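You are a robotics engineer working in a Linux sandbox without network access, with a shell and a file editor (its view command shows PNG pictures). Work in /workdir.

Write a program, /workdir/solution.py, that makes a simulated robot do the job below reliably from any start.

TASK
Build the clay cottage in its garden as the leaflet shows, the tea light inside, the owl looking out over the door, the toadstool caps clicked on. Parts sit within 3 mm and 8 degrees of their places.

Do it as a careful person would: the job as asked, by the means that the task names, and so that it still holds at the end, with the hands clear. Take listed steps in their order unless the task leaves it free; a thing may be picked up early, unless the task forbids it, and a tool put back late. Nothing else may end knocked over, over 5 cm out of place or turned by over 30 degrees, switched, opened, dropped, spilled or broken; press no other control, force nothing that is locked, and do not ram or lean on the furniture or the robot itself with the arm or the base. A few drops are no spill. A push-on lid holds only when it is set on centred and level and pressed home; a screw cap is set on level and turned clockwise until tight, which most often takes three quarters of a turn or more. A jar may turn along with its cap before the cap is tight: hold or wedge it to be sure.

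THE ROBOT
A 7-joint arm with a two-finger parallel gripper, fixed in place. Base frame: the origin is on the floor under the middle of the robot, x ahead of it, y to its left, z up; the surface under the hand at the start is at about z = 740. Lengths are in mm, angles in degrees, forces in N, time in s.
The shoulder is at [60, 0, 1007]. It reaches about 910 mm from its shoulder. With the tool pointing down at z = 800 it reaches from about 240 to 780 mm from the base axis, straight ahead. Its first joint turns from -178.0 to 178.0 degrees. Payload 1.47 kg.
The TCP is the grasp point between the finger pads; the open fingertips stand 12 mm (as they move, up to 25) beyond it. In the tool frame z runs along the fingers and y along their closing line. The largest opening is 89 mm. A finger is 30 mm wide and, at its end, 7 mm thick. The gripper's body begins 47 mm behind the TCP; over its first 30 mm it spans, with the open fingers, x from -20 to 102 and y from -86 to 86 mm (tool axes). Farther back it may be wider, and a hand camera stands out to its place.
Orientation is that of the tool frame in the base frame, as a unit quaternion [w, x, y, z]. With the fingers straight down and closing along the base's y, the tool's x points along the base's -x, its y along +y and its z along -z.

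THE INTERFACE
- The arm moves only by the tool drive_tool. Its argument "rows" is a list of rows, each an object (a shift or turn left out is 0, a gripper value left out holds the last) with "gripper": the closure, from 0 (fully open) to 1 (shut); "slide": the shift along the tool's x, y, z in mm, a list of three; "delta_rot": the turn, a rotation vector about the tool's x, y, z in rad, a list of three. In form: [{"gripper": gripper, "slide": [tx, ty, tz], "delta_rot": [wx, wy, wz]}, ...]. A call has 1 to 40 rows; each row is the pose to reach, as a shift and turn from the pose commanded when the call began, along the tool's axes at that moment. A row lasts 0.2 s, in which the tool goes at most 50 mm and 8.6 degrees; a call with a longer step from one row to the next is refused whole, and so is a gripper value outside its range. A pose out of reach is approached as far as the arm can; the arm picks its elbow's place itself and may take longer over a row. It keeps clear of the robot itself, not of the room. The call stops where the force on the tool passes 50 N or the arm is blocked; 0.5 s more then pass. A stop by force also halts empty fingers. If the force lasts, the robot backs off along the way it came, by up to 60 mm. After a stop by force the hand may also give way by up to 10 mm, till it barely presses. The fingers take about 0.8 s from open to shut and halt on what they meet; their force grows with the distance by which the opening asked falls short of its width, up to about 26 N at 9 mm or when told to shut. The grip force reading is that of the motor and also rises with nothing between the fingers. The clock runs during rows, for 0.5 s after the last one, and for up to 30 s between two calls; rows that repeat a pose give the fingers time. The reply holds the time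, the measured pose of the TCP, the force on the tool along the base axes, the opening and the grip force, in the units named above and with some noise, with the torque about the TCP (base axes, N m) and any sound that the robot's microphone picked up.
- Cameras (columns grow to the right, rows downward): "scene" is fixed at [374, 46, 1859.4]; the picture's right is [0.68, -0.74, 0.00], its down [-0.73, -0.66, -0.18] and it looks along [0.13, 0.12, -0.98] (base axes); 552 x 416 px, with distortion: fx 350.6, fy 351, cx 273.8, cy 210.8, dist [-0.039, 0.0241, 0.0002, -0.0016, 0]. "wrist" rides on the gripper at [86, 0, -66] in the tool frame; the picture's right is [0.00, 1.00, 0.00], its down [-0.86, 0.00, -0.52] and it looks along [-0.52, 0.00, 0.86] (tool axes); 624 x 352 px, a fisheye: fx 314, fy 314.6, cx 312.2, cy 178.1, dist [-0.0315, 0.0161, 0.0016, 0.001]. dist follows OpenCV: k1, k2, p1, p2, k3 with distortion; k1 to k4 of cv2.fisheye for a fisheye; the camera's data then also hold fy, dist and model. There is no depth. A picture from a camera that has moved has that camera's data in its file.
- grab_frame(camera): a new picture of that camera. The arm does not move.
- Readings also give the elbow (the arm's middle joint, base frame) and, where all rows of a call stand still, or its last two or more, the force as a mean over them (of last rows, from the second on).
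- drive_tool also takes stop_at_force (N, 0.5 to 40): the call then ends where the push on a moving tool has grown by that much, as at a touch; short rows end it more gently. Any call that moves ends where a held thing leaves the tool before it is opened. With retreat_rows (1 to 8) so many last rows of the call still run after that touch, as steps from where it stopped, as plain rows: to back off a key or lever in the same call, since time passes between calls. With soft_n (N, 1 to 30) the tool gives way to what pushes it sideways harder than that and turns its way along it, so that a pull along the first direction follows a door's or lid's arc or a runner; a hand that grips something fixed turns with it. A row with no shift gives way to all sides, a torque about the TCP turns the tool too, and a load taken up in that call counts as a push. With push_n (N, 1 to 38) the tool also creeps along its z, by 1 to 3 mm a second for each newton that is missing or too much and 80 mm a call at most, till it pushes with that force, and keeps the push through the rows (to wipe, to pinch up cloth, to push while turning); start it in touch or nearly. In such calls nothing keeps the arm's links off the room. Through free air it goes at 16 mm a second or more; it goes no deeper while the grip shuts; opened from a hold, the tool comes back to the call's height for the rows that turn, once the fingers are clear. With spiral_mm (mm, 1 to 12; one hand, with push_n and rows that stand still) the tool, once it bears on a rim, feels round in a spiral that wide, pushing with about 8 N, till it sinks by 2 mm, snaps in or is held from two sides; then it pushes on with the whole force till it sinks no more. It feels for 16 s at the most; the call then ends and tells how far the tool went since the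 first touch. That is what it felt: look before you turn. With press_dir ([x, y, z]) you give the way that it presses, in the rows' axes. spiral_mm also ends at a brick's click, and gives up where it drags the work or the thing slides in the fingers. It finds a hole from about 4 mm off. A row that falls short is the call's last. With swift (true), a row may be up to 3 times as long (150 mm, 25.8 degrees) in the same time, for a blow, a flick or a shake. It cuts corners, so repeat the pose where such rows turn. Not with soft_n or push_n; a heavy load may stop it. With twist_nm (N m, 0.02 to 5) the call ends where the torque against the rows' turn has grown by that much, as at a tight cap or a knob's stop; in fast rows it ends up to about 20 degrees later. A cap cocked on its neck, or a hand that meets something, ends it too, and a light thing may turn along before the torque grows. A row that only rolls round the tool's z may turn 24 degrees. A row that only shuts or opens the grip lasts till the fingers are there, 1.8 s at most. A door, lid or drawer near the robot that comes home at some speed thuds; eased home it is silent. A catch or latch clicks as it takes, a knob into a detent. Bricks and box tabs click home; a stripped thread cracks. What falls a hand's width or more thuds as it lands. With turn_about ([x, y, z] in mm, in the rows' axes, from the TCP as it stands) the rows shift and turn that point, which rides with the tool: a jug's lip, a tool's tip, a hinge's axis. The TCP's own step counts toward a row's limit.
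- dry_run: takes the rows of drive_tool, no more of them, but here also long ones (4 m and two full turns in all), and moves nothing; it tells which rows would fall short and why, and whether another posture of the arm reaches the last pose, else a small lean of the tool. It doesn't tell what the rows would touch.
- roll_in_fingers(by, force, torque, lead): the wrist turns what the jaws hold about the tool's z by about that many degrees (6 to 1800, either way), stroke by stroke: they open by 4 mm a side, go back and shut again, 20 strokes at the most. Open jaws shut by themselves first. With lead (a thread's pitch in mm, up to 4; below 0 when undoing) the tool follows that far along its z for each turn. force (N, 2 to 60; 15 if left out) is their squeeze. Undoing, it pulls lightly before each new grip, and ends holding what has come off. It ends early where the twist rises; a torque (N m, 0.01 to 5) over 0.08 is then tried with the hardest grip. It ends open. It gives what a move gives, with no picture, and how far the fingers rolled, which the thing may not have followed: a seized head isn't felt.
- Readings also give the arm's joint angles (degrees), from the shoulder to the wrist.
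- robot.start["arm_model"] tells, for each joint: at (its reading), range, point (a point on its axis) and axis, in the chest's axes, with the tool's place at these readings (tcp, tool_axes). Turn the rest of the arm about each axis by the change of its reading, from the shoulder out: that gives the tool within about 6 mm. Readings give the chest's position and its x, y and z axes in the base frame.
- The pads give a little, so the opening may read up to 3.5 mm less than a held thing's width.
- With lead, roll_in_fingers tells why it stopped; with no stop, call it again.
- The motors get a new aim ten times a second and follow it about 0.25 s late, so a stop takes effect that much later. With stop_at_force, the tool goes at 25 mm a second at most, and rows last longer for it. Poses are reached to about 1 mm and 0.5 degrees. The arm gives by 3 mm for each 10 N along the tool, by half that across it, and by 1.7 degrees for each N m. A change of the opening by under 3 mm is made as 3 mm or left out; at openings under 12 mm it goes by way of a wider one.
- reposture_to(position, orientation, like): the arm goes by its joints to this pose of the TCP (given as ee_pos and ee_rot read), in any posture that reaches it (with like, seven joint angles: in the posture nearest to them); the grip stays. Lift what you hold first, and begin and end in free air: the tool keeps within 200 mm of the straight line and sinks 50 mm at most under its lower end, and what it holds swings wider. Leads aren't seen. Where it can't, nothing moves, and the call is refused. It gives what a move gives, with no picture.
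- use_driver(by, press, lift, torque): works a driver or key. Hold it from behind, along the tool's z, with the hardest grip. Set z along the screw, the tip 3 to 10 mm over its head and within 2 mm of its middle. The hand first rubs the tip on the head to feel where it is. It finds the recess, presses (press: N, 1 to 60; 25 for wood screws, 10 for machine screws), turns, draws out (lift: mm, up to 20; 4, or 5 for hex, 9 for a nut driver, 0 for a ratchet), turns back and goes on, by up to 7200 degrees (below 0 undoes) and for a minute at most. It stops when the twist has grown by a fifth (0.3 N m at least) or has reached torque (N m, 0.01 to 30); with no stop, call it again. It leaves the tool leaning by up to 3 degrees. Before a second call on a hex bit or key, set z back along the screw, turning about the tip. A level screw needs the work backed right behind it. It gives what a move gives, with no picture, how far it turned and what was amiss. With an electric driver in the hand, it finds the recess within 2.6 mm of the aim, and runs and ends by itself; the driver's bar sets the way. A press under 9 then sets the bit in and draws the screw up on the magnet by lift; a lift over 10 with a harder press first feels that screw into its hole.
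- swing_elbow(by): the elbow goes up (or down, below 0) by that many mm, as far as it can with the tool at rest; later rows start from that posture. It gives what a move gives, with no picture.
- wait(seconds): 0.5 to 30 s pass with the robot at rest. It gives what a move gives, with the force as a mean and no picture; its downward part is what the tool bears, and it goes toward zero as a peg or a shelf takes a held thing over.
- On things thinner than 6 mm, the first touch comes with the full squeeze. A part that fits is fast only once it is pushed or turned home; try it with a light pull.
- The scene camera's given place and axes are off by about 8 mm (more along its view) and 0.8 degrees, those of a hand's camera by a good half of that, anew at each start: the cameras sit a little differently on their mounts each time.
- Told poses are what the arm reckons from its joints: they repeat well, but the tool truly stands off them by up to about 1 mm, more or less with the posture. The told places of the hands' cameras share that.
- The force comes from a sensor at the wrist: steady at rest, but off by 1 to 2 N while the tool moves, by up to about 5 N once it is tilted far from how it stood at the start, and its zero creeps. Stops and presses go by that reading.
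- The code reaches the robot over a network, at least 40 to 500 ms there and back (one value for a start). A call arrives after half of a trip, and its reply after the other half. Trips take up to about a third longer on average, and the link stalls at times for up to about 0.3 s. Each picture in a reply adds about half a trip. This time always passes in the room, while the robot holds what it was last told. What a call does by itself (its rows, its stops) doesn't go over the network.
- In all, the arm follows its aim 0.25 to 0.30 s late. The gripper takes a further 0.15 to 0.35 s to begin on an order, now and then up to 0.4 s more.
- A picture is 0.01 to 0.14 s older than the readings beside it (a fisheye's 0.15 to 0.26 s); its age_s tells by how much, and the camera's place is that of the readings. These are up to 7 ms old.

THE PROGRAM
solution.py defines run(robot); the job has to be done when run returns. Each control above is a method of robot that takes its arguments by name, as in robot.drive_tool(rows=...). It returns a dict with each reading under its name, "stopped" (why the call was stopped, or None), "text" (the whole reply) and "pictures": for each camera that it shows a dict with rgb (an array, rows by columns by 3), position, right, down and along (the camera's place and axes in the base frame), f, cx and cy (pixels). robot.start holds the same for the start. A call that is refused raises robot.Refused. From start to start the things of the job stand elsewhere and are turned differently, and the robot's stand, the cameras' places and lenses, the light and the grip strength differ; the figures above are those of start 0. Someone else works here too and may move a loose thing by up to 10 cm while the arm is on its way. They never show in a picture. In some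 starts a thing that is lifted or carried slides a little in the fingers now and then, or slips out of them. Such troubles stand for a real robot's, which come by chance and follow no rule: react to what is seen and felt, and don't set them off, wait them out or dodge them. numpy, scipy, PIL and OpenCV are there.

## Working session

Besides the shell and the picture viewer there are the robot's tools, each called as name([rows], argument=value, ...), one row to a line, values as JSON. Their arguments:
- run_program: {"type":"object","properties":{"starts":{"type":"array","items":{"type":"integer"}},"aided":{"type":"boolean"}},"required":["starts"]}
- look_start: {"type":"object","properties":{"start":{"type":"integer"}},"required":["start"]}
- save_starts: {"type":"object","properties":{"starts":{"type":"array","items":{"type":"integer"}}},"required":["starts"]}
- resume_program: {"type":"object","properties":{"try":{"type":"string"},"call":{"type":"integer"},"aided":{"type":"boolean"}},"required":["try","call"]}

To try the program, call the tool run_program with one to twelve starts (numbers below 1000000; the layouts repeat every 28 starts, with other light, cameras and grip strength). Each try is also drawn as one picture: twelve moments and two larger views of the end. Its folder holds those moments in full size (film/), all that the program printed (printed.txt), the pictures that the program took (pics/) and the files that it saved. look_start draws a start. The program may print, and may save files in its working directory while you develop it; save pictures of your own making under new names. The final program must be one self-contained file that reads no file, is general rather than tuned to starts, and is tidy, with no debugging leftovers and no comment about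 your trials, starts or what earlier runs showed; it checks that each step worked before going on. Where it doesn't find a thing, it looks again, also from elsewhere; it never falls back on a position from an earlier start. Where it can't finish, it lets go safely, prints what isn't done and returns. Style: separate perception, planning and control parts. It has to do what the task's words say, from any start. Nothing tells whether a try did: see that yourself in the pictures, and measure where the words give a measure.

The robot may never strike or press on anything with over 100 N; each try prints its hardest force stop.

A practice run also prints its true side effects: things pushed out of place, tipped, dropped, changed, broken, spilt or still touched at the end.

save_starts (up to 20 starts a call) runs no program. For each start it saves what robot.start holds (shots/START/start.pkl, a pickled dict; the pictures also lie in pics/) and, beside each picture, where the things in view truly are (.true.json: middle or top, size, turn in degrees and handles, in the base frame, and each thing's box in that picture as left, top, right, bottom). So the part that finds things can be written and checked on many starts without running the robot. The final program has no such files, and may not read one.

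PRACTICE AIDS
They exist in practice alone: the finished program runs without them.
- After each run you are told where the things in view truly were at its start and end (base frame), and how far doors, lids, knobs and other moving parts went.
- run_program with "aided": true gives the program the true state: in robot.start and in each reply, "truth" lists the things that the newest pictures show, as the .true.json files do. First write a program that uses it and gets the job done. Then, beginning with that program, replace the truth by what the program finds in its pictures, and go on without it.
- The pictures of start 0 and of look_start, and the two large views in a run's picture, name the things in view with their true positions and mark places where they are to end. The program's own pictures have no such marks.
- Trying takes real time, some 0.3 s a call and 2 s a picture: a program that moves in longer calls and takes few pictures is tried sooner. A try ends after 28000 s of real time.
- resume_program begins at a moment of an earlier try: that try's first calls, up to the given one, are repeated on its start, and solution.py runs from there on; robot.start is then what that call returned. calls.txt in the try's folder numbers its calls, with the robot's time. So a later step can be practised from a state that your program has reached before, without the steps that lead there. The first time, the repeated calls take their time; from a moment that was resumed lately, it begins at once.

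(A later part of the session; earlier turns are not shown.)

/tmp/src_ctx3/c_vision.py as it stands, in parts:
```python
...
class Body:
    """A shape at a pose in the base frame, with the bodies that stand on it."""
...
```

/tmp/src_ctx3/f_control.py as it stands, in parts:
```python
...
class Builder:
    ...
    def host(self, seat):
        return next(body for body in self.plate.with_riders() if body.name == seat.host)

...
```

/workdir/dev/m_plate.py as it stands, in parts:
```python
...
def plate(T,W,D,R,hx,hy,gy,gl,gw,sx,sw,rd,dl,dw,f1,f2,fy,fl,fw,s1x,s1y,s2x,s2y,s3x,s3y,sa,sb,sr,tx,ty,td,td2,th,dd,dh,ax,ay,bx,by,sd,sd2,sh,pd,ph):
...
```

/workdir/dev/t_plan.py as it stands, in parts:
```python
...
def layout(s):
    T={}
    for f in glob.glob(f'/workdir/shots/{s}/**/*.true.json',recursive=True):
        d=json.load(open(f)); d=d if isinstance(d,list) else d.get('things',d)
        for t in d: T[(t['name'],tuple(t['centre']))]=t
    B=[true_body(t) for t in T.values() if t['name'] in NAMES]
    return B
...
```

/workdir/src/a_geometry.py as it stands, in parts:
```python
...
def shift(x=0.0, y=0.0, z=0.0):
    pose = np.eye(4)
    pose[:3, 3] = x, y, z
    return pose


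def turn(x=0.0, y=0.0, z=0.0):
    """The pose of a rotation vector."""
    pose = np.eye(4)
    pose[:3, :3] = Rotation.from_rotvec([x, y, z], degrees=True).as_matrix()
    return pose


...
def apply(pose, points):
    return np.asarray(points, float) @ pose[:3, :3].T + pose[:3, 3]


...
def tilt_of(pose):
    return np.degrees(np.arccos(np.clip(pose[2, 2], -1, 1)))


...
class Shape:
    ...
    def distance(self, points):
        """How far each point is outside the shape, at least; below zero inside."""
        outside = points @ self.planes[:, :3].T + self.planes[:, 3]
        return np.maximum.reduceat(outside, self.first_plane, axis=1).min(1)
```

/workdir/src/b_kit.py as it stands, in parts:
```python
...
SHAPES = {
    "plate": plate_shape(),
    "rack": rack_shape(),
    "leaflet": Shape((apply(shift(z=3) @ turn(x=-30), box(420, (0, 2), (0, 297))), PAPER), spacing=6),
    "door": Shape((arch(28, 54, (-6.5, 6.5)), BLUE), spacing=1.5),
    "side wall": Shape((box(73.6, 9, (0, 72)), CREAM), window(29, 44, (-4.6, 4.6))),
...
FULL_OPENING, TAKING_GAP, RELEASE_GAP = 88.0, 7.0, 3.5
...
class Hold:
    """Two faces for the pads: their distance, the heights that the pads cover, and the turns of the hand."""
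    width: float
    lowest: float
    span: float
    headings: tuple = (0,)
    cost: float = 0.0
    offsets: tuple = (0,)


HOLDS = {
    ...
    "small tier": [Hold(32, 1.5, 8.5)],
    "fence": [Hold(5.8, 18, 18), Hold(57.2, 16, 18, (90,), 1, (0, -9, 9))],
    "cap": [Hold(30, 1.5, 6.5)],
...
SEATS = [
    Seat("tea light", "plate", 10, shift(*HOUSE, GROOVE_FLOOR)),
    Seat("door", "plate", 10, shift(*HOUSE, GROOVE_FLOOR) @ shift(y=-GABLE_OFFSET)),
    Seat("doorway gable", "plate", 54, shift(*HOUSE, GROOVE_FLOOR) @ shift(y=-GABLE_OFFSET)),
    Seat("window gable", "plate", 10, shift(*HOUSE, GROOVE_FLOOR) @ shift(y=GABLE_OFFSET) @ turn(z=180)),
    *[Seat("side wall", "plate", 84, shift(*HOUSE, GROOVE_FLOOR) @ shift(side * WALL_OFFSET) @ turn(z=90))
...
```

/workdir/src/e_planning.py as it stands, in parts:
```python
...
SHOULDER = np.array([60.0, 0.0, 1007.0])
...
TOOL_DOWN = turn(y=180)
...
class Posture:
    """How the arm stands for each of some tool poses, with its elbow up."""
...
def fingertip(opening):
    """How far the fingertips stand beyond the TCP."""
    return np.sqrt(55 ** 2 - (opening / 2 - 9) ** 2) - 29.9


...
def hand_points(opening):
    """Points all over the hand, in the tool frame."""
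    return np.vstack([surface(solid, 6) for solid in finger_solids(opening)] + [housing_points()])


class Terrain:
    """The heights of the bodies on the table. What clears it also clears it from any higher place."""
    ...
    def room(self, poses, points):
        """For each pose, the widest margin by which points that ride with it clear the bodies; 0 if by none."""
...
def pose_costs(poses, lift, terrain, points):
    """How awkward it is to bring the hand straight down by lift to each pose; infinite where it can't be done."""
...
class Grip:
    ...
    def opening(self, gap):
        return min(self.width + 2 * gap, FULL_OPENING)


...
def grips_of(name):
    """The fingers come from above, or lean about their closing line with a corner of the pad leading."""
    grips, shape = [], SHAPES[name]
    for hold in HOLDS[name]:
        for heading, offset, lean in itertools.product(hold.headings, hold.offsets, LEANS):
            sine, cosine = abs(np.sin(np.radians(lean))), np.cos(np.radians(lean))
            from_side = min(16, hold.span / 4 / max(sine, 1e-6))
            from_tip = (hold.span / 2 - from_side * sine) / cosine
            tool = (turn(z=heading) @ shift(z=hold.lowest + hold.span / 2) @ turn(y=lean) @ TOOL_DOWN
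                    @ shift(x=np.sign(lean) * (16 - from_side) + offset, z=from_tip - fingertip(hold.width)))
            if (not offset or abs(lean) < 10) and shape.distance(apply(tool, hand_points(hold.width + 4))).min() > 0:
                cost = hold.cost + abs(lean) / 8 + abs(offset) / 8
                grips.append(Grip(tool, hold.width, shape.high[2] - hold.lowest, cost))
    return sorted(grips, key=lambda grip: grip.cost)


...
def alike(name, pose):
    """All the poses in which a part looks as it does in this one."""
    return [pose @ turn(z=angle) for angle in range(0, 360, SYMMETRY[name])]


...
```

View /workdir/v/m.png

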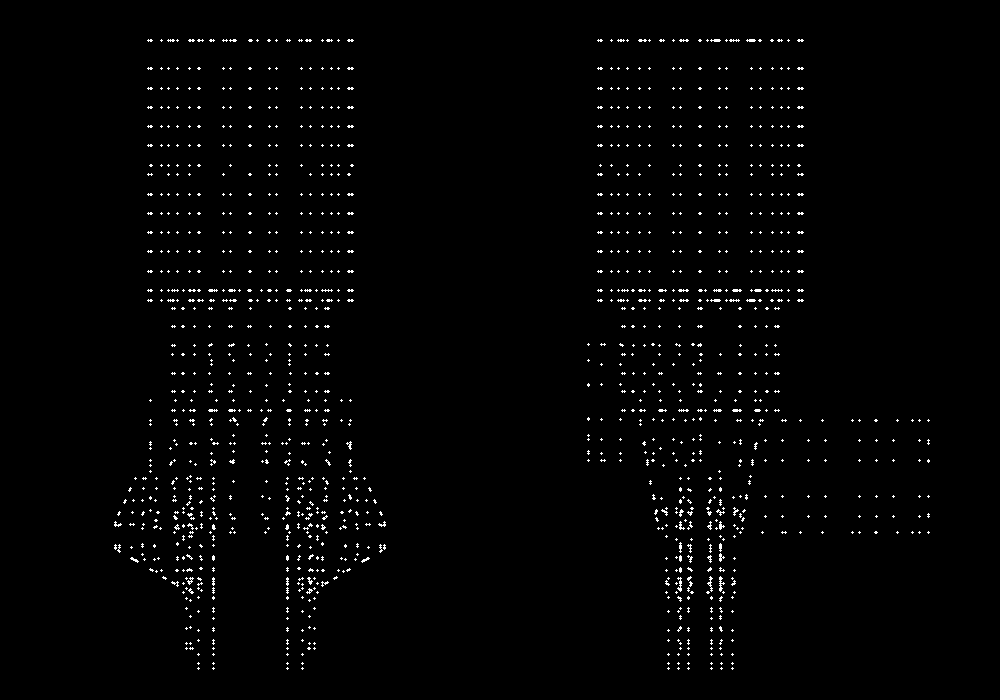

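```bash
cd /workdir && cat > /tmp/q.py <<'E'
exec(open('/workdir/dev/t_plan.py').read().split("if __name__")[0])
for s in (8,22,4,5,9,15,27):
  B=layout(s); plate=[b for b in B if b.name=='plate'][0]; host={'plate':plate}; W=[plate]
  for seat in SEATS[:-4]:
    host[seat.name]=Body(seat.name,SHAPES[seat.name],host[seat.host].pose@seat.pose); W.append(host[seat.name])
  caps=[Body('cap',SHAPES['cap'],plate.pose@x.pose) for x in SEATS[-4:-2]]
  F=[Body('fence',SHAPES['fence'],plate.pose@x.pose) for x in SEATS[-2:]]
  for k in (0,1):
   tgt=F[k].pose
   for nm,WW in (('alone',W),('caps',W+caps),('caps+fence',W+caps+[F[1-k]])):
    T=Terrain(WW); res=[]
    for g in grips_of('fence'):
      poses=np.array([p@g.tool for p in alike('fence',tgt)])
      c=pose_costs(poses,18,T,hand_points(g.opening(RELEASE_GAP)))
      res.append((c.min()+g.cost,g.width,round(180-tilt_of(g.tool)),T.room(poses,hand_points(g.opening(RELEASE_GAP)))[c.argmin()],Posture(poses).twist[c.argmin()].round()))
    print(s,k,nm,'r%.0f'%np.hypot(*(tgt[:2,3]-SHOULDER[:2])),[tuple(np.round(r,1).tolist()) for r in sorted(res)[:2]])
E
python3 /tmp/q.py
```

```text
8 0 alone r711 [(inf, 5.8, 0.0, 0.0, 109.0), (inf, 5.8, 3.0, 0.0, 108.0)]
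8 0 caps r711 [(inf, 5.8, 0.0, 0.0, 109.0), (inf, 5.8, 3.0, 0.0, 108.0)]
8 0 caps+fence r711 [(inf, 5.8, 0.0, 0.0, 109.0), (inf, 5.8, 3.0, 0.0, 108.0)]
8 1 alone r743 [(4.7, 57.2, 8.0, 6.0, 26.0), (inf, 5.8, 0.0, 0.0, 115.0)]
8 1 caps r743 [(4.7, 57.2, 8.0, 6.0, 26.0), (inf, 5.8, 0.0, 0.0, 115.0)]
8 1 caps+fence r743 [(4.7, 57.2, 8.0, 6.0, 26.0), (inf, 5.8, 0.0, 0.0, 115.0)]
22 0 alone r708 [(inf, 5.8, 0.0, 0.0, 41.0), (inf, 5.8, 3.0, 0.0, 40.0)]
22 0 caps r708 [(inf, 5.8, 0.0, 0.0, 41.0), (inf, 5.8, 3.0, 0.0, 40.0)]
22 0 caps+fence r708 [(inf, 5.8, 0.0, 0.0, 41.0), (inf, 5.8, 3.0, 0.0, 40.0)]
22 1 alone r646 [(1.1, 57.2, 0.0, 12.0, -44.0), (1.5, 57.2, 3.0, 12.0, -43.0)]
22 1 caps r646 [(1.1, 57.2, 0.0, 12.0, -44.0), (1.5, 57.2, 3.0, 12.0, -43.0)]
22 1 caps+fence r646 [(1.1, 57.2, 0.0, 12.0, -44.0), (1.5, 57.2, 3.0, 12.0, -43.0)]
4 0 alone r597 [(3.2, 57.2, 16.0, 12.0, 61.0), (4.1, 57.2, 24.0, 12.0, 59.0)]
4 0 caps r597 [(3.2, 57.2, 16.0, 12.0, 61.0), (4.1, 57.2, 24.0, 12.0, 59.0)]
4 0 caps+fence r597 [(3.2, 57.2, 16.0, 12.0, 61.0), (4.3, 57.2, 8.0, 6.0, 62.0)]
4 1 alone r676 [(1.2, 57.2, 0.0, 12.0, 68.0), (1.5, 57.2, 3.0, 12.0, 67.0)]
4 1 caps r676 [(1.2, 57.2, 0.0, 12.0, 68.0), (1.5, 57.2, 3.0, 12.0, 67.0)]
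4 1 caps+fence r676 [(1.2, 57.2, 0.0, 12.0, 68.0), (2.5, 57.2, 3.0, 6.0, 67.0)]
5 0 alone r448 [(6.5, 57.2, 16.0, 12.0, -180.0), (7.5, 57.2, 24.0, 12.0, -180.0)]
5 0 caps r448 [(6.5, 57.2, 16.0, 12.0, -180.0), (7.5, 57.2, 24.0, 12.0, -180.0)]
5 0 caps+fence r448 [(7.5, 57.2, 16.0, 6.0, -180.0), (7.7, 57.2, 8.0, 6.0, -180.0)]
5 1 alone r456 [(3.2, 5.8, 24.0, 12.0, 69.0), (3.2, 5.8, 16.0, 6.0, 72.0)]
5 1 caps r456 [(3.2, 5.8, 24.0, 12.0, 69.0), (3.2, 5.8, 16.0, 6.0, 72.0)]
5 1 caps+fence r456 [(3.2, 5.8, 24.0, 12.0, 69.0), (3.2, 5.8, 16.0, 6.0, 72.0)]
9 0 alone r419 [(6.1, 57.2, 16.0, 12.0, -177.0), (7.1, 57.2, 24.0, 12.0, -176.0)]
9 0 caps r419 [(6.1, 57.2, 16.0, 12.0, -177.0), (7.1, 57.2, 24.0, 12.0, -176.0)]
9 0 caps+fence r419 [(7.1, 57.2, 16.0, 6.0, -177.0), (7.3, 57.2, 8.0, 6.0, -177.0)]
9 1 alone r423 [(3.2, 5.8, 24.0, 12.0, 70.0), (3.2, 5.8, 16.0, 6.0, 73.0)]
9 1 caps r423 [(3.2, 5.8, 24.0, 12.0, 70.0), (3.2, 5.8, 16.0, 6.0, 73.0)]
9 1 caps+fence r423 [(3.2, 5.8, 24.0, 12.0, 70.0), (3.2, 5.8, 16.0, 6.0, 73.0)]
15 0 alone r454 [(6.4, 57.2, 16.0, 12.0, 179.0), (7.4, 57.2, 24.0, 12.0, 179.0)]
15 0 caps r454 [(6.4, 57.2, 16.0, 12.0, 179.0), (7.4, 57.2, 24.0, 12.0, 179.0)]
15 0 caps+fence r454 [(6.4, 57.2, 16.0, 12.0, 179.0), (7.6, 57.2, 8.0, 6.0, 179.0)]
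15 1 alone r464 [(3.1, 57.2, 0.0, 12.0, 168.0), (3.2, 5.8, 24.0, 12.0, 69.0)]
15 1 caps r464 [(3.1, 57.2, 0.0, 12.0, 168.0), (3.2, 5.8, 24.0, 12.0, 69.0)]
15 1 caps+fence r464 [(3.1, 57.2, 0.0, 12.0, 168.0), (3.2, 5.8, 24.0, 12.0, 69.0)]
27 0 alone r667 [(3.2, 57.2, 16.0, 12.0, -98.0), (4.2, 57.2, 24.0, 12.0, -95.0)]
27 0 caps r667 [(3.2, 57.2, 16.0, 12.0, -98.0), (4.2, 57.2, 24.0, 12.0, -95.0)]
27 0 caps+fence r667 [(4.2, 57.2, 16.0, 6.0, -98.0), (4.4, 57.2, 8.0, 6.0, -100.0)]
27 1 alone r584 [(1.3, 57.2, 0.0, 12.0, -106.0), (1.6, 57.2, 3.0, 12.0, -105.0)]
27 1 caps r584 [(1.3, 57.2, 0.0, 12.0, -106.0), (1.6, 57.2, 3.0, 12.0, -105.0)]
27 1 caps+fence r584 [(2.3, 57.2, 0.0, 6.0, -106.0), (2.6, 57.2, 3.0, 6.0, -105.0)]
```

```bash
cd /workdir && python3 - <<'E'
p='src/e_planning.py'; s=open(p).read()
a='''            tool = (turn(z=heading) @ shift(z=hold.lowest + hold.span / 2) @ turn(y=lean) @ TOOL_DOWN
                    @ shift(x=np.sign(lean) * (16 - from_side) + offset, z=from_tip - fingertip(hold.width)))
            if (not offset or abs(lean) < 10) and shape.distance(apply(tool, hand_points(hold.width + 4))).min() > 0:
'''
b='''            aside = np.sign(lean) * (16 - from_side)
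            tool = (turn(z=heading) @ shift(offset, 0, hold.lowest + hold.span / 2) @ turn(y=lean) @ TOOL_DOWN
                    @ shift(x=aside, z=from_tip - fingertip(hold.width)))
            on_pads = abs(offset - aside) < hold.length / 2 + 10 or not offset
            if on_pads and shape.distance(apply(tool, hand_points(hold.width + 4))).min() > 0:
'''
assert a in s; s=s.replace(a,b); open(p,'w').write(s)
p='src/b_kit.py'; s=open(p).read()
a='''    """Two faces for the pads: their distance, the heights that the pads cover, and the turns of the hand."""'''
b='''    """Two faces for the pads: their distance, the heights that the pads cover, the turns of the hand about the part,
    and its offsets along the faces, which have a length."""'''
assert a in s; s=s.replace(a,b)
s=s.replace("    offsets: tuple = (0,)\n","    offsets: tuple = (0,)\n    length: float = 0.0\n")
a='''"fence": [Hold(5.8, 18, 18), Hold(57.2, 16, 18, (90,), 1, (0, -9, 9))],'''
b='''"fence": [Hold(5.8, 18, 18, (0,), 0, (0, -12, 12, -21, 21), 57), Hold(57.2, 16, 18, (90,), 1, (0, -9, 9), 5),
              Hold(57.2, 27, 9, (90,), 2, (0, -6, 6, -12, 12), 5)],'''
assert a in s; s=s.replace(a,b); open(p,'w').write(s)
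E
sed -i "s/for nm,WW in (('alone',W),('caps',W+caps),('caps+fence',W+caps+\[F\[1-k\]\])):/for nm,WW in (('caps',W+caps),('caps+fence',W+caps+[F[1-k]]))[k:]:/; s/res.append((c.min()+g.cost,g.width,/res.append((c.min()+g.cost,g.width,g.depth,g.tool[0,3],g.tool[1,3],/; s/\[:2\]\])$/[:3]])/" /tmp/q.py; python3 /tmp/q.py
```

```text
8 0 caps r711 [(inf, 5.8, 24.0, -27.7, 0.0, 48.0, 0.0, 88.0), (inf, 5.8, 24.0, -26.5, 0.0, 16.0, 0.0, 101.0), (inf, 5.8, 24.0, -26.2, 0.0, 40.0, 0.0, 91.0)]
8 0 caps+fence r711 [(inf, 5.8, 24.0, -27.7, 0.0, 48.0, 0.0, 88.0), (inf, 5.8, 24.0, -26.5, 0.0, 16.0, 0.0, 101.0), (inf, 5.8, 24.0, -26.2, 0.0, 40.0, 0.0, 91.0)]
8 1 caps+fence r743 [(4.7, 57.2, 26.0, 0.0, 2.0, 8.0, 6.0, 26.0), (5.1, 57.2, 15.0, -0.0, -2.3, 16.0, 6.0, 28.0), (5.7, 57.2, 15.0, 0.0, 2.7, 8.0, 6.0, 26.0)]
22 0 caps r708 [(inf, 5.8, 24.0, -27.7, 0.0, 48.0, 0.0, 41.0), (inf, 5.8, 24.0, -26.5, 0.0, 16.0, 0.0, 38.0), (inf, 5.8, 24.0, -26.2, 0.0, 40.0, 0.0, 39.0)]
22 0 caps+fence r708 [(inf, 5.8, 24.0, -27.7, 0.0, 48.0, 0.0, 41.0), (inf, 5.8, 24.0, -26.5, 0.0, 16.0, 0.0, 38.0), (inf, 5.8, 24.0, -26.2, 0.0, 40.0, 0.0, 39.0)]
22 1 caps+fence r646 [(1.1, 57.2, 26.0, -0.0, -0.0, 0.0, 12.0, -44.0), (1.5, 57.2, 26.0, -0.0, -0.7, 3.0, 12.0, -43.0), (2.1, 57.2, 26.0, -0.0, -2.0, 8.0, 12.0, -42.0)]
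4 0 caps r597 [(3.2, 57.2, 26.0, -0.0, -4.6, 16.0, 12.0, 61.0), (4.1, 57.2, 26.0, -0.0, -2.2, 24.0, 12.0, 59.0), (4.2, 57.2, 15.0, 0.0, 2.3, 16.0, 12.0, 61.0)]
4 0 caps+fence r597 [(3.2, 57.2, 26.0, -0.0, -4.6, 16.0, 12.0, 61.0), (4.2, 57.2, 15.0, -0.0, -2.7, 8.0, 6.0, 63.0), (4.3, 57.2, 26.0, -0.0, -13.6, 16.0, 12.0, 60.0)]
4 1 caps+fence r676 [(1.2, 57.2, 26.0, -0.0, -0.0, 0.0, 12.0, 68.0), (2.2, 57.2, 15.0, -0.0, -0.0, 0.0, 12.0, 68.0), (2.4, 5.8, 24.0, -12.9, 0.0, 3.0, 12.0, -21.0)]
5 0 caps r448 [(6.5, 57.2, 26.0, -0.0, -4.6, 16.0, 12.0, -180.0), (7.5, 57.2, 26.0, -0.0, -2.2, 24.0, 12.0, -180.0), (7.5, 57.2, 15.0, 0.0, 2.3, 16.0, 12.0, -180.0)]
5 0 caps+fence r448 [(7.5, 57.2, 26.0, -0.0, -4.6, 16.0, 6.0, -180.0), (7.5, 57.2, 15.0, -0.0, -2.7, 8.0, 6.0, -180.0), (7.7, 57.2, 26.0, -0.0, -11.0, 8.0, 6.0, -180.0)]
5 1 caps+fence r456 [(2.1, 5.8, 24.0, -12.9, 0.0, 3.0, 12.0, 76.0), (2.7, 5.8, 24.0, -14.5, 0.0, 8.0, 12.0, 74.0), (2.7, 5.8, 24.0, -12.0, 0.0, 0.0, 6.0, 78.0)]
9 0 caps r419 [(6.1, 57.2, 26.0, -0.0, -4.6, 16.0, 12.0, -177.0), (7.1, 57.2, 26.0, -0.0, -2.2, 24.0, 12.0, -176.0), (7.2, 57.2, 15.0, 0.0, 2.3, 16.0, 12.0, -177.0)]
9 0 caps+fence r419 [(7.1, 57.2, 26.0, -0.0, -4.6, 16.0, 6.0, -177.0), (7.2, 57.2, 15.0, 0.0, 2.3, 16.0, 12.0, -177.0), (7.2, 57.2, 15.0, -0.0, -2.7, 8.0, 6.0, -177.0)]
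9 1 caps+fence r423 [(2.1, 5.8, 24.0, -12.9, 0.0, 3.0, 12.0, 78.0), (2.7, 5.8, 24.0, -14.5, 0.0, 8.0, 12.0, 75.0), (2.7, 5.8, 24.0, -12.0, 0.0, 0.0, 6.0, 79.0)]
15 0 caps r454 [(6.4, 57.2, 26.0, -0.0, -4.6, 16.0, 12.0, 179.0), (7.4, 57.2, 26.0, -0.0, -2.2, 24.0, 12.0, 179.0), (7.4, 57.2, 15.0, 0.0, 2.3, 16.0, 12.0, 179.0)]
15 0 caps+fence r454 [(6.4, 57.2, 26.0, -0.0, -4.6, 16.0, 12.0, 179.0), (7.4, 57.2, 15.0, -0.0, -2.7, 8.0, 6.0, 179.0), (7.6, 57.2, 26.0, -0.0, -11.0, 8.0, 6.0, 179.0)]
15 1 caps+fence r464 [(2.1, 5.8, 24.0, -12.9, 0.0, 3.0, 12.0, 75.0), (2.7, 5.8, 24.0, -14.5, 0.0, 8.0, 12.0, 73.0), (2.7, 5.8, 24.0, -12.0, 0.0, 0.0, 6.0, 77.0)]
27 0 caps r667 [(3.2, 57.2, 26.0, -0.0, -4.6, 16.0, 12.0, -98.0), (4.2, 57.2, 26.0, -0.0, -2.2, 24.0, 12.0, -95.0), (4.2, 57.2, 15.0, 0.0, 2.3, 16.0, 12.0, -99.0)]
27 0 caps+fence r667 [(4.2, 57.2, 26.0, -0.0, -4.6, 16.0, 6.0, -98.0), (4.3, 57.2, 15.0, -0.0, -2.7, 8.0, 6.0, -101.0), (4.4, 57.2, 26.0, -0.0, -11.0, 8.0, 6.0, -100.0)]
27 1 caps+fence r584 [(2.3, 57.2, 26.0, -0.0, -0.0, 0.0, 6.0, -106.0), (2.6, 57.2, 26.0, -0.0, -0.7, 3.0, 6.0, -105.0), (2.6, 57.2, 26.0, 0.0, 0.7, 3.0, 6.0, -107.0)]
```

```bash
cd /workdir && ls -la . src dev && wc -l src/*.py && cat dev/mk.sh && cat src/a_geometry.py src/b_kit.py
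```

```text
.:
total 120
drwxr-xr-x  9 agent agent  4096 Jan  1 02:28 .
drwxr-xr-x 22 root  root   4096 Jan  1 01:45 ..
drwxr-xr-x  2 agent agent  4096 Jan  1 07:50 dev
drwxr-xr-x  2 agent agent  4096 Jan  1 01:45 pics
drwxr-xr-x 18 agent agent  4096 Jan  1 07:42 runs
drwxr-xr-x 30 agent agent  4096 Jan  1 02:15 shots
-rw-r--r--  1 agent agent 85566 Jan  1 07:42 solution.py
drwxr-xr-x  2 agent agent  4096 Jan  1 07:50 src
drwxr-xr-x  3 agent agent  4096 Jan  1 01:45 start0
drwxr-xr-x  2 agent agent  4096 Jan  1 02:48 v

dev:
total 164
drwxr-xr-x 2 agent agent 4096 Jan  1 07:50 .
drwxr-xr-x 9 agent agent 4096 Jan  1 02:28 ..
-rw-r--r-- 1 agent agent 2506 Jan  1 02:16 base.py
-rw-r--r-- 1 agent agent 2590 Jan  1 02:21 base2.py
-rw-r--r-- 1 agent agent 1515 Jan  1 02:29 cal5.pkl
-rw-r--r-- 1 agent agent  978 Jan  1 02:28 cam_tmp.py
-rw-r--r-- 1 agent agent 1732 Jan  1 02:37 col.py
-rw-r--r-- 1 agent agent 1155 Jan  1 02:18 ex1.py
-rw-r--r-- 1 agent agent 1968 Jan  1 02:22 ex2.py
-rw-r--r-- 1 agent agent  860 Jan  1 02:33 ex3.py
-rw-r--r-- 1 agent agent  549 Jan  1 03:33 extra.py
-rw-r--r-- 1 agent agent 1969 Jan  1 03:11 hook.py
-rw-r--r-- 1 agent agent  596 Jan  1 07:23 leaf.py
-rw-r--r-- 1 agent agent 1654 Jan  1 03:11 lib.py
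-rw-r--r-- 1 agent agent 1123 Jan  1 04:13 m2a.py
-rw-r--r-- 1 agent agent 1901 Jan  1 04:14 m2b.py
-rw-r--r-- 1 agent agent  913 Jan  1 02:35 m_fing.py
-rw-r--r-- 1 agent agent 2344 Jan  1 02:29 m_plate.py
-rw-r--r-- 1 agent agent 1963 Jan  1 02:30 m_rack.py
-rw-r--r-- 1 agent agent 4016 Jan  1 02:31 m_small.py
-rw-r--r-- 1 agent agent 2778 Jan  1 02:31 m_small2.py
-rwxr-xr-x 1 agent agent  131 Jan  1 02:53 mk.sh
-rw-r--r-- 1 agent agent 4312 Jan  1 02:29 mod.py
-rw-r--r-- 1 agent agent 2675 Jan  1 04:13 mod2.py
-rw-r--r-- 1 agent agent  855 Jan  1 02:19 mont.py
-rw-r--r-- 1 agent agent 1887 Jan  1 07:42 probe.py
-rw-r--r-- 1 agent agent  314 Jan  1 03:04 q1.py
-rw-r--r-- 1 agent agent  310 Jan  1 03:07 q2.py
-rw-r--r-- 1 agent agent  266 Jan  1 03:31 q3.py
-rw-r--r-- 1 agent agent 1403 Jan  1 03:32 q4.py
-rw-r--r-- 1 agent agent  340 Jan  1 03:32 q5.py
-rw-r--r-- 1 agent agent  797 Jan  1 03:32 q6.py
-rw-r--r-- 1 agent agent  471 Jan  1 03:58 q7.py
-rw-r--r-- 1 agent agent 1200 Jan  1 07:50 rl.py
-rw-r--r-- 1 agent agent  940 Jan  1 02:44 t2.py
-rw-r--r-- 1 agent agent 1018 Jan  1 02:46 t3.py
-rw-r--r-- 1 agent agent  408 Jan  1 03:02 t4.py
-rw-r--r-- 1 agent agent 2032 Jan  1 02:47 t_find.py
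-rw-r--r-- 1 agent agent 2066 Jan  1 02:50 t_find2.py
-rw-r--r-- 1 agent agent 1907 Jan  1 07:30 t_plan.py

src:
total 100
drwxr-xr-x 2 agent agent  4096 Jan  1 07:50 .
drwxr-xr-x 9 agent agent  4096 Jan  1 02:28 ..
-rw-r--r-- 1 agent agent  5890 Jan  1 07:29 a_geometry.py
-rw-r--r-- 1 agent agent  9253 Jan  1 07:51 b_kit.py
-rw-r--r-- 1 agent agent 14855 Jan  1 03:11 c_vision.py
-rw-r--r-- 1 agent agent 10978 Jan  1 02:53 d_search.py
-rw-r--r-- 1 agent agent 15951 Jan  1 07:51 e_planning.py
-rw-r--r-- 1 agent agent 25905 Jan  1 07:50 f_control.py
  157 src/a_geometry.py
  193 src/b_kit.py
  284 src/c_vision.py
  211 src/d_search.py
  314 src/e_planning.py
  569 src/f_control.py
 1728 total
#!/bin/bash
cd /workdir && cat src/*.py dev/hook.py > solution.py && python3 -c "import ast;ast.parse(open('solution.py').read())"
"""Builds the clay cottage night light in its garden, in the order of the leaflet."""
import contextlib
import functools
import itertools
from dataclasses import dataclass, field

import cv2
import numpy as np
from scipy import ndimage
from scipy.spatial import ConvexHull
from scipy.spatial.transform import Rotation

# ======================================================================================
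# Geometry. Poses are 4 x 4 matrices; lengths are in mm and angles in degrees.
# ======================================================================================

TABLE_Z = 740.0


def shift(x=0.0, y=0.0, z=0.0):
    pose = np.eye(4)
    pose[:3, 3] = x, y, z
    return pose


def turn(x=0.0, y=0.0, z=0.0):
    """The pose of a rotation vector."""
    pose = np.eye(4)
    pose[:3, :3] = Rotation.from_rotvec([x, y, z], degrees=True).as_matrix()
    return pose


def step(delta):
    """The pose of a shift (first three numbers) and a rotation vector (last three)."""
    return shift(*delta[:3]) @ turn(*delta[3:])


def difference(a, b):
    """The six numbers for which a @ step(...) is b."""
    relative = inverse(a) @ b
    return np.r_[relative[:3, 3], Rotation.from_matrix(relative[:3, :3]).as_rotvec(degrees=True)]


def inverse(pose):
    return np.linalg.inv(pose)


def apply(pose, points):
    return np.asarray(points, float) @ pose[:3, :3].T + pose[:3, 3]


def on_table(x, y, yaw=0.0):
    return shift(x, y, TABLE_Z) @ turn(z=yaw)


def raised(pose, height):
    return shift(z=height) @ pose


def yaw_of(pose):
    return np.degrees(np.arctan2(pose[1, 0] - pose[0, 1], pose[0, 0] + pose[1, 1]))


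def tilt_of(pose):
    return np.degrees(np.arccos(np.clip(pose[2, 2], -1, 1)))


def wrap(angle):
    return (angle + 180) % 360 - 180


def unit(vectors):
    return vectors / (np.linalg.norm(vectors, axis=-1, keepdims=True) + 1e-12)


def box(x, y, z):
    """The corners of a box; each argument is a pair of limits, or a width about zero."""
    return np.array(list(itertools.product(*[v if np.ndim(v) else (-v / 2, v / 2) for v in (x, y, z)])), float)


def lathe(profile, at=(0, 0), sides=24):
    """The points of a solid turned about z, from pairs of diameter and height."""
    angles = np.arange(sides) * 2 * np.pi / sides
    return np.array([(at[0] + d / 2 * np.cos(a), at[1] + d / 2 * np.sin(a), z) for d, z in profile for a in angles])


def slab(outline, y):
    """The points of an outline in x and z, drawn out between two values of y."""
    return np.array([(x, side, z) for x, z in outline for side in y], float)


def oval(middle, size):
    """The points of an ellipsoid."""
    ball = lathe([(np.cos(a), np.sin(a) / 2) for a in np.radians([-80, -55, -28, 0, 28, 55, 80])], sides=14)
    return ball * size + middle


class Shape:
    """A union of coloured convex solids, each given by its corner points."""

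    CREASE = np.cos(np.radians(32))

    def __init__(self, *solids, spacing=2.0):
        planes, colours, samples = [], [], []
        for points, colour in solids:
            hull = ConvexHull(points)
            _, first = np.unique(hull.equations.round(4), axis=0, return_index=True)
            planes.append(hull.equations[first])
            colours += [colour] * len(first)
            samples += self._edge_samples(hull, spacing)
        self.first_plane = np.cumsum([0] + [len(p) for p in planes[:-1]])
        self.solid_of = np.repeat(np.arange(len(planes)), [len(p) for p in planes])
        self.planes = np.vstack(planes)
        self.colours = np.array(colours, float)
        self.points, self.tangents, self.left, self.right = np.array(samples).transpose(1, 0, 2)
        self.corners = np.vstack([points for points, _ in solids])
        self.low, self.high = self.corners.min(0), self.corners.max(0)
        self.middle = (self.low + self.high) / 2
        self.radius = np.linalg.norm(self.corners - self.middle, axis=1).max()

    @staticmethod
    def _edge_samples(hull, spacing):
        samples = []
        normals = hull.equations[:, :3]
        for facet, corners in enumerate(hull.simplices):
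            for k, other in enumerate(hull.neighbors[facet]):
                if other > facet and normals[facet] @ normals[other] < 0.9999:
                    a, b = hull.points[np.delete(corners, k)]
                    count = max(1, round(np.linalg.norm(b - a) / spacing))
                    samples += [(a + (b - a) * (i + 0.5) / count, unit(b - a), normals[facet], normals[other])
                                for i in range(count)]
        return samples

    def edges_from(self, eye):
        """Points and tangents of the creases and outlines that face an eye."""
        sight = eye - self.points
        left, right = (sight * self.left).sum(1) > 0, (sight * self.right).sum(1) > 0
        keep = (left != right) | (left & ((self.left * self.right).sum(1) < self.CREASE))
        return self.points[keep], self.tangents[keep]

    def cast(self, eye, rays):
        """For each ray from an eye, the distance to the first face that it meets and that face."""
        slope = rays @ self.planes[:, :3].T
        slope[slope == 0] = 1e-12
        reach = -(self.planes[:, :3] @ eye + self.planes[:, 3]) / slope
        entering = np.where(slope < 0, reach, -np.inf)
        enter = np.maximum.reduceat(entering, self.first_plane, axis=1)
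        leave = np.minimum.reduceat(np.where(slope > 0, reach, np.inf), self.first_plane, axis=1)
        enter[(enter > leave) | (enter < 0)] = np.inf
        solid = enter.argmin(1)
        return enter.min(1), np.where(self.solid_of == solid[:, None], entering, -np.inf).argmax(1)

    def distance(self, points):
        """How far each point is outside the shape, at least; below zero inside."""
        outside = points @ self.planes[:, :3].T + self.planes[:, 3]
        return np.maximum.reduceat(outside, self.first_plane, axis=1).min(1)

# ======================================================================================
# The kit. Each shape stands on z = 0; the fronts of the plate, the gables and the owl face -y.
# ======================================================================================

TABLE_COLOUR = (128, 116, 106)
GRASS, GROOVE, FIR, HOLE = (130, 173, 101), (60, 88, 46), (56, 104, 74), (20, 25, 15)
CREAM, WHITE, STONE, PAPER = (236, 228, 204), (228, 228, 224), (160, 158, 155), (225, 220, 210)
DOWEL, OAK, BEAM, AMBER = (200, 175, 130), (175, 142, 100), (85, 58, 38), (225, 175, 60)
TILE, RED, CLAY, FEATHER, BLUE = (185, 76, 63), (205, 70, 62), (200, 130, 92), (172, 110, 72), (62, 100, 175)

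PLATE_TOP, GROOVE_FLOOR, RACK_FLOOR = 14.0, 4.0, 6.0
HOUSE, TRUNK = (-42.0, 24.0), (72.0, 42.0)
STEMS, FENCE_SLOTS = ((52.0, -22.0), (96.0, -14.0)), ((-58.0, -74.0), (28.0, -74.0))
GABLE_OFFSET, WALL_OFFSET, RIDGE_PEG_OFFSET, RIDGE_TOP = 42.0, 40.0, 36.0, 76.5
RACK_PITCH = 52.0


def peg(at, bottom, top):
    return lathe([(6, bottom), (6, top - 1.5), (3.5, top)], at, 12), DOWEL


def arch(width, height, y):
    top = [(width / 2 * np.cos(a), height - width / 2 * (1 - np.sin(a))) for a in np.linspace(0, np.pi, 9)]
    return slab(top + [(-width / 2, 0), (width / 2, 0)], y)


def window(diameter, height, y):
    angles = np.arange(16) * np.pi / 8
    return slab(np.c_[np.cos(angles), np.sin(angles)] * diameter / 2 + (0, height), y), BEAM


def plate_shape():
    """Grooves and hollows are drawn on as dark patches, and a lighter one stands for each stepping stone."""
    corners = [(sx * (95 + 30 * np.cos(a)), sy * (62 + 30 * np.sin(a)), z) for sx in (-1, 1) for sy in (-1, 1)
               for a in np.linspace(0, np.pi / 2, 6) for z in (0, PLATE_TOP)]
    skin = (PLATE_TOP - 1, PLATE_TOP + 0.05)
    x, y = HOUSE
    hollows = [box(101.2, 10.2, skin) + (x, y + side * GABLE_OFFSET, 0) for side in (-1, 1)]
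    hollows += [box(10.2, 2 * GABLE_OFFSET, skin) + (x + side * WALL_OFFSET, y, 0) for side in (-1, 1)]
    hollows += [box(29.2, 14.2, skin) + (x, y - GABLE_OFFSET, 0), lathe([(39.4, z) for z in skin], HOUSE)]
    hollows += [box(63.4, 15.4, skin) + (*slot, 0) for slot in FENCE_SLOTS]
    stone = lathe([(1, PLATE_TOP - 1), (1, PLATE_TOP + 0.3)]) * (18, 12, 1)
    solids = [(np.array(corners), GRASS)] + [(hollow, GROOVE) for hollow in hollows]
    solids += [(apply(shift(x, y) @ turn(z=angle), stone), (185, 180, 170))
               for x, y, angle in ((-40, -34, 0), (-26, -48, -20), (-15, -62, 0))]
    solids += [(lathe([(19.6, PLATE_TOP), (16, 30)], TRUNK), (100, 65, 50)), peg(TRUNK, 30, 80)]
    for stem in STEMS:
        solids += [(lathe([(16, PLATE_TOP), (13.2, 32)], stem), (215, 210, 195)), peg(stem, 32, 39)]
    return Shape(*solids)


def rack_shape():
    cuts = [-18, -7.25, 7.25] + [k * RACK_PITCH + side * 5.2 for k in range(1, 5) for side in (-1, 1)] + [226]
    return Shape((box(70, (-18, 226), (0, RACK_FLOOR)), OAK),
                 *[(box(70, span, (0, 14)), OAK) for span in zip(cuts[::2], cuts[1::2])])


def gable_shape(*openings):
    solids = [(slab([(-50, 0), (50, 0), (50, 72), (0, 112), (-50, 72)], (-4.5, 4.5)), CREAM)]
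    for side in (-1, 1):
        solids += [(box((side * a, side * b), (0, 9.3), (12, 68)), CREAM) for a, b in ((30.8, 34.9), (45.1, 49.3))]
    return Shape(*solids, *openings)


def roof_shape():
    def layer(side, low, high, y):
        return slab([(side * 62, low), (side * 62, high), (0, low + 49.6), (0, high + 49.6)], y)

    solids = [(box(15.6, 109, (57, RIDGE_TOP)), TILE)]
    for side in (-1, 1):
        solids += [(layer(side, 8.5, 14.8, (-54.5, 54.5)), TILE),
                   (box(7.4, 7.4, (RIDGE_TOP, 85.8)) + (0, side * RIDGE_PEG_OFFSET, 0), DOWEL)]
        solids += [(layer(side, 0, 8.5, (end * 47.8, end * 54.5)), BEAM) for end in (-1, 1)]
    return Shape(*solids)


def owl_shape():
    solids = [(lathe([(21.4, 0), (21.4, 18), (19.6, 26), (19, 30), (18, 34.7)]), FEATHER),
              (oval((0, -9.8, 17), (13.4, 3, 11.5)), (215, 205, 185))]
    for side in (-1, 1):
        solids += [(lathe([(5.8, 33.7), (4.7, 38), (1.5, 41)], (side * 7.3, 0), 10), FEATHER),
                   (oval((side * 4.5, -8.4, 30.3), (8.2, 3, 8.2)), WHITE),
                   (oval((side * 10.7, 1, 17), (3, 12.2, 16.3)), (110, 65, 40))]
    return Shape(*solids, spacing=1.5)


def fence_shape():
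    picket = slab([(-4.6, 10), (4.6, 10), (4.6, 35.8), (0, 42), (-4.6, 35.8)], (-2.9, 2.9))
    return Shape((box(62, 14, (0, 10.5)), WHITE), (box(48, 4.5, (16, 23)), WHITE),
                 *[(picket + (12 * k, 0, 0), WHITE) for k in range(-2, 3)])


def turned_shape(profile, colour, *extras):
    return Shape((lathe(profile, sides=32), colour), *extras, spacing=1.5)


def bore(top):
    return lathe([(7.2, top - 1), (7.2, top + 0.05)], sides=16), HOLE


SHAPES = {
    "plate": plate_shape(),
    "rack": rack_shape(),
    "leaflet": Shape((apply(shift(z=3) @ turn(x=-30), box(420, (0, 2), (0, 297))), PAPER), spacing=6),
    "door": Shape((arch(28, 54, (-6.5, 6.5)), BLUE), spacing=1.5),
    "side wall": Shape((box(73.6, 9, (0, 72)), CREAM), window(29, 44, (-4.6, 4.6))),
    "doorway gable": gable_shape(window(22.3, 80, (-4.6, 0)), (arch(30.6, 55.4, (-4.6, 4.6)), (100, 88, 72))),
    "window gable": gable_shape(window(30, 48, (-4.6, 0))),
    "roof": roof_shape(),
    "owl": owl_shape(),
    "fence": fence_shape(),
    "chimney": Shape((box(22, 22, (0, 26)), STONE), (box(26, 26, (26, 30)), STONE), peg((0, 0), 30, 39), spacing=1.5),
    "tea light": turned_shape([(37, 0), (37, 19)], WHITE,
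                              (lathe([(4.5, 19), (8.7, 25), (6, 30.5), (1, 36)], sides=12), AMBER)),
    "chimney pot": turned_shape([(16, 0), (16, 16)], CLAY, bore(16)),
    "large tier": turned_shape([(54, 0), (54, 9), (18, 20)], FIR, bore(20)),
    "medium tier": turned_shape([(44, 0), (44, 9), (18, 20)], FIR, bore(20)),
    "small tier": turned_shape([(32, 0), (32, 10), (2, 34)], FIR),
    "cap": turned_shape([(30, 0), (30, 8.2), (27.6, 11), (23, 13.8), (16, 16), (2, 17.6)], RED),
}

# The smallest turn about z after which a part looks the same.
ROUND = 15
SYMMETRY = {"plate": 360, "rack": 360, "leaflet": 360, "doorway gable": 360, "window gable": 360, "owl": 360,
            "door": 180, "side wall": 180, "roof": 180, "fence": 180, "chimney": 90, "tea light": ROUND,
            "chimney pot": ROUND, "large tier": ROUND, "medium tier": ROUND, "small tier": ROUND, "cap": ROUND}

FULL_OPENING, TAKING_GAP, RELEASE_GAP = 88.0, 7.0, 3.5


@dataclass
class Hold:
    """Two faces for the pads: their distance, the heights that the pads cover, the turns of the hand about the part,
    and its offsets along the faces, which have a length."""
    width: float
    lowest: float
    span: float
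    headings: tuple = (0,)
    cost: float = 0.0
    offsets: tuple = (0,)
    length: float = 0.0


HOLDS = {
    "door": [Hold(13, 34, 18)],
    "tea light": [Hold(37, 10, 9)],
    "doorway gable": [Hold(9, 87, 20, (0, 180))],
    "window gable": [Hold(9, 87, 20, (0, 180))],
    "side wall": [Hold(9, 54, 18)],
    "roof": [Hold(15.6, 60, 16, (90,)), Hold(79.4, 77.5, 8, cost=8)],
    "owl": [Hold(21.4, 8, 18, (0, 180)), Hold(24, 8, 18, (90, 270))],
    "chimney": [Hold(26, 14, 16)],
    "chimney pot": [Hold(16, 3, 13)],
    "large tier": [Hold(54, 1.5, 7.5)],
    "medium tier": [Hold(44, 1.5, 7.5)],
    "small tier": [Hold(32, 1.5, 8.5)],
    "fence": [Hold(5.8, 18, 18, (0,), 0, (0, -12, 12, -21, 21), 57), Hold(57.2, 16, 18, (90,), 1, (0, -9, 9), 5),
              Hold(57.2, 27, 9, (90,), 2, (0, -6, 6, -12, 12), 5)],
    "cap": [Hold(30, 1.5, 6.5)],
}


@dataclass(eq=False)
class Seat:
    """A part's place in the frame of what it sits on, and how far above it the part first meets its guides."""
    name: str
    host: str
    depth: float
    pose: np.ndarray
    clicks: bool = False


# In the leaflet's order.
SEATS = [
    Seat("tea light", "plate", 10, shift(*HOUSE, GROOVE_FLOOR)),
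    Seat("door", "plate", 10, shift(*HOUSE, GROOVE_FLOOR) @ shift(y=-GABLE_OFFSET)),
    Seat("doorway gable", "plate", 54, shift(*HOUSE, GROOVE_FLOOR) @ shift(y=-GABLE_OFFSET)),
    Seat("window gable", "plate", 10, shift(*HOUSE, GROOVE_FLOOR) @ shift(y=GABLE_OFFSET) @ turn(z=180)),
    *[Seat("side wall", "plate", 84, shift(*HOUSE, GROOVE_FLOOR) @ shift(side * WALL_OFFSET) @ turn(z=90))
      for side in (-1, 1)],
    Seat("roof", "plate", 10, shift(*HOUSE, 58.4)),
    Seat("owl", "roof", 9.5, shift(0, -RIDGE_PEG_OFFSET, RIDGE_TOP)),
    Seat("chimney", "roof", 9.5, shift(0, RIDGE_PEG_OFFSET, RIDGE_TOP)),
    Seat("chimney pot", "chimney", 9, shift(z=30)),
    Seat("large tier", "plate", 50, shift(*TRUNK, 30)),
    Seat("medium tier", "plate", 30, shift(*TRUNK, 50)),
    Seat("small tier", "plate", 10, shift(*TRUNK, 70)),
    *[Seat("cap", "plate", 7, shift(*stem, 32), clicks=True) for stem in STEMS],
    *[Seat("fence", "plate", 10, shift(*slot, GROOVE_FLOOR)) for slot in FENCE_SLOTS],
]
RACKED = [("door", 0), ("side wall", 1), ("side wall", 2), ("doorway gable", 3), ("window gable", 4)]
LOOSE = ["roof", "large tier", "medium tier", "small tier", "tea light", "fence", "fence", "cap", "cap", "owl",
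         "chimney pot", "chimney"]
```

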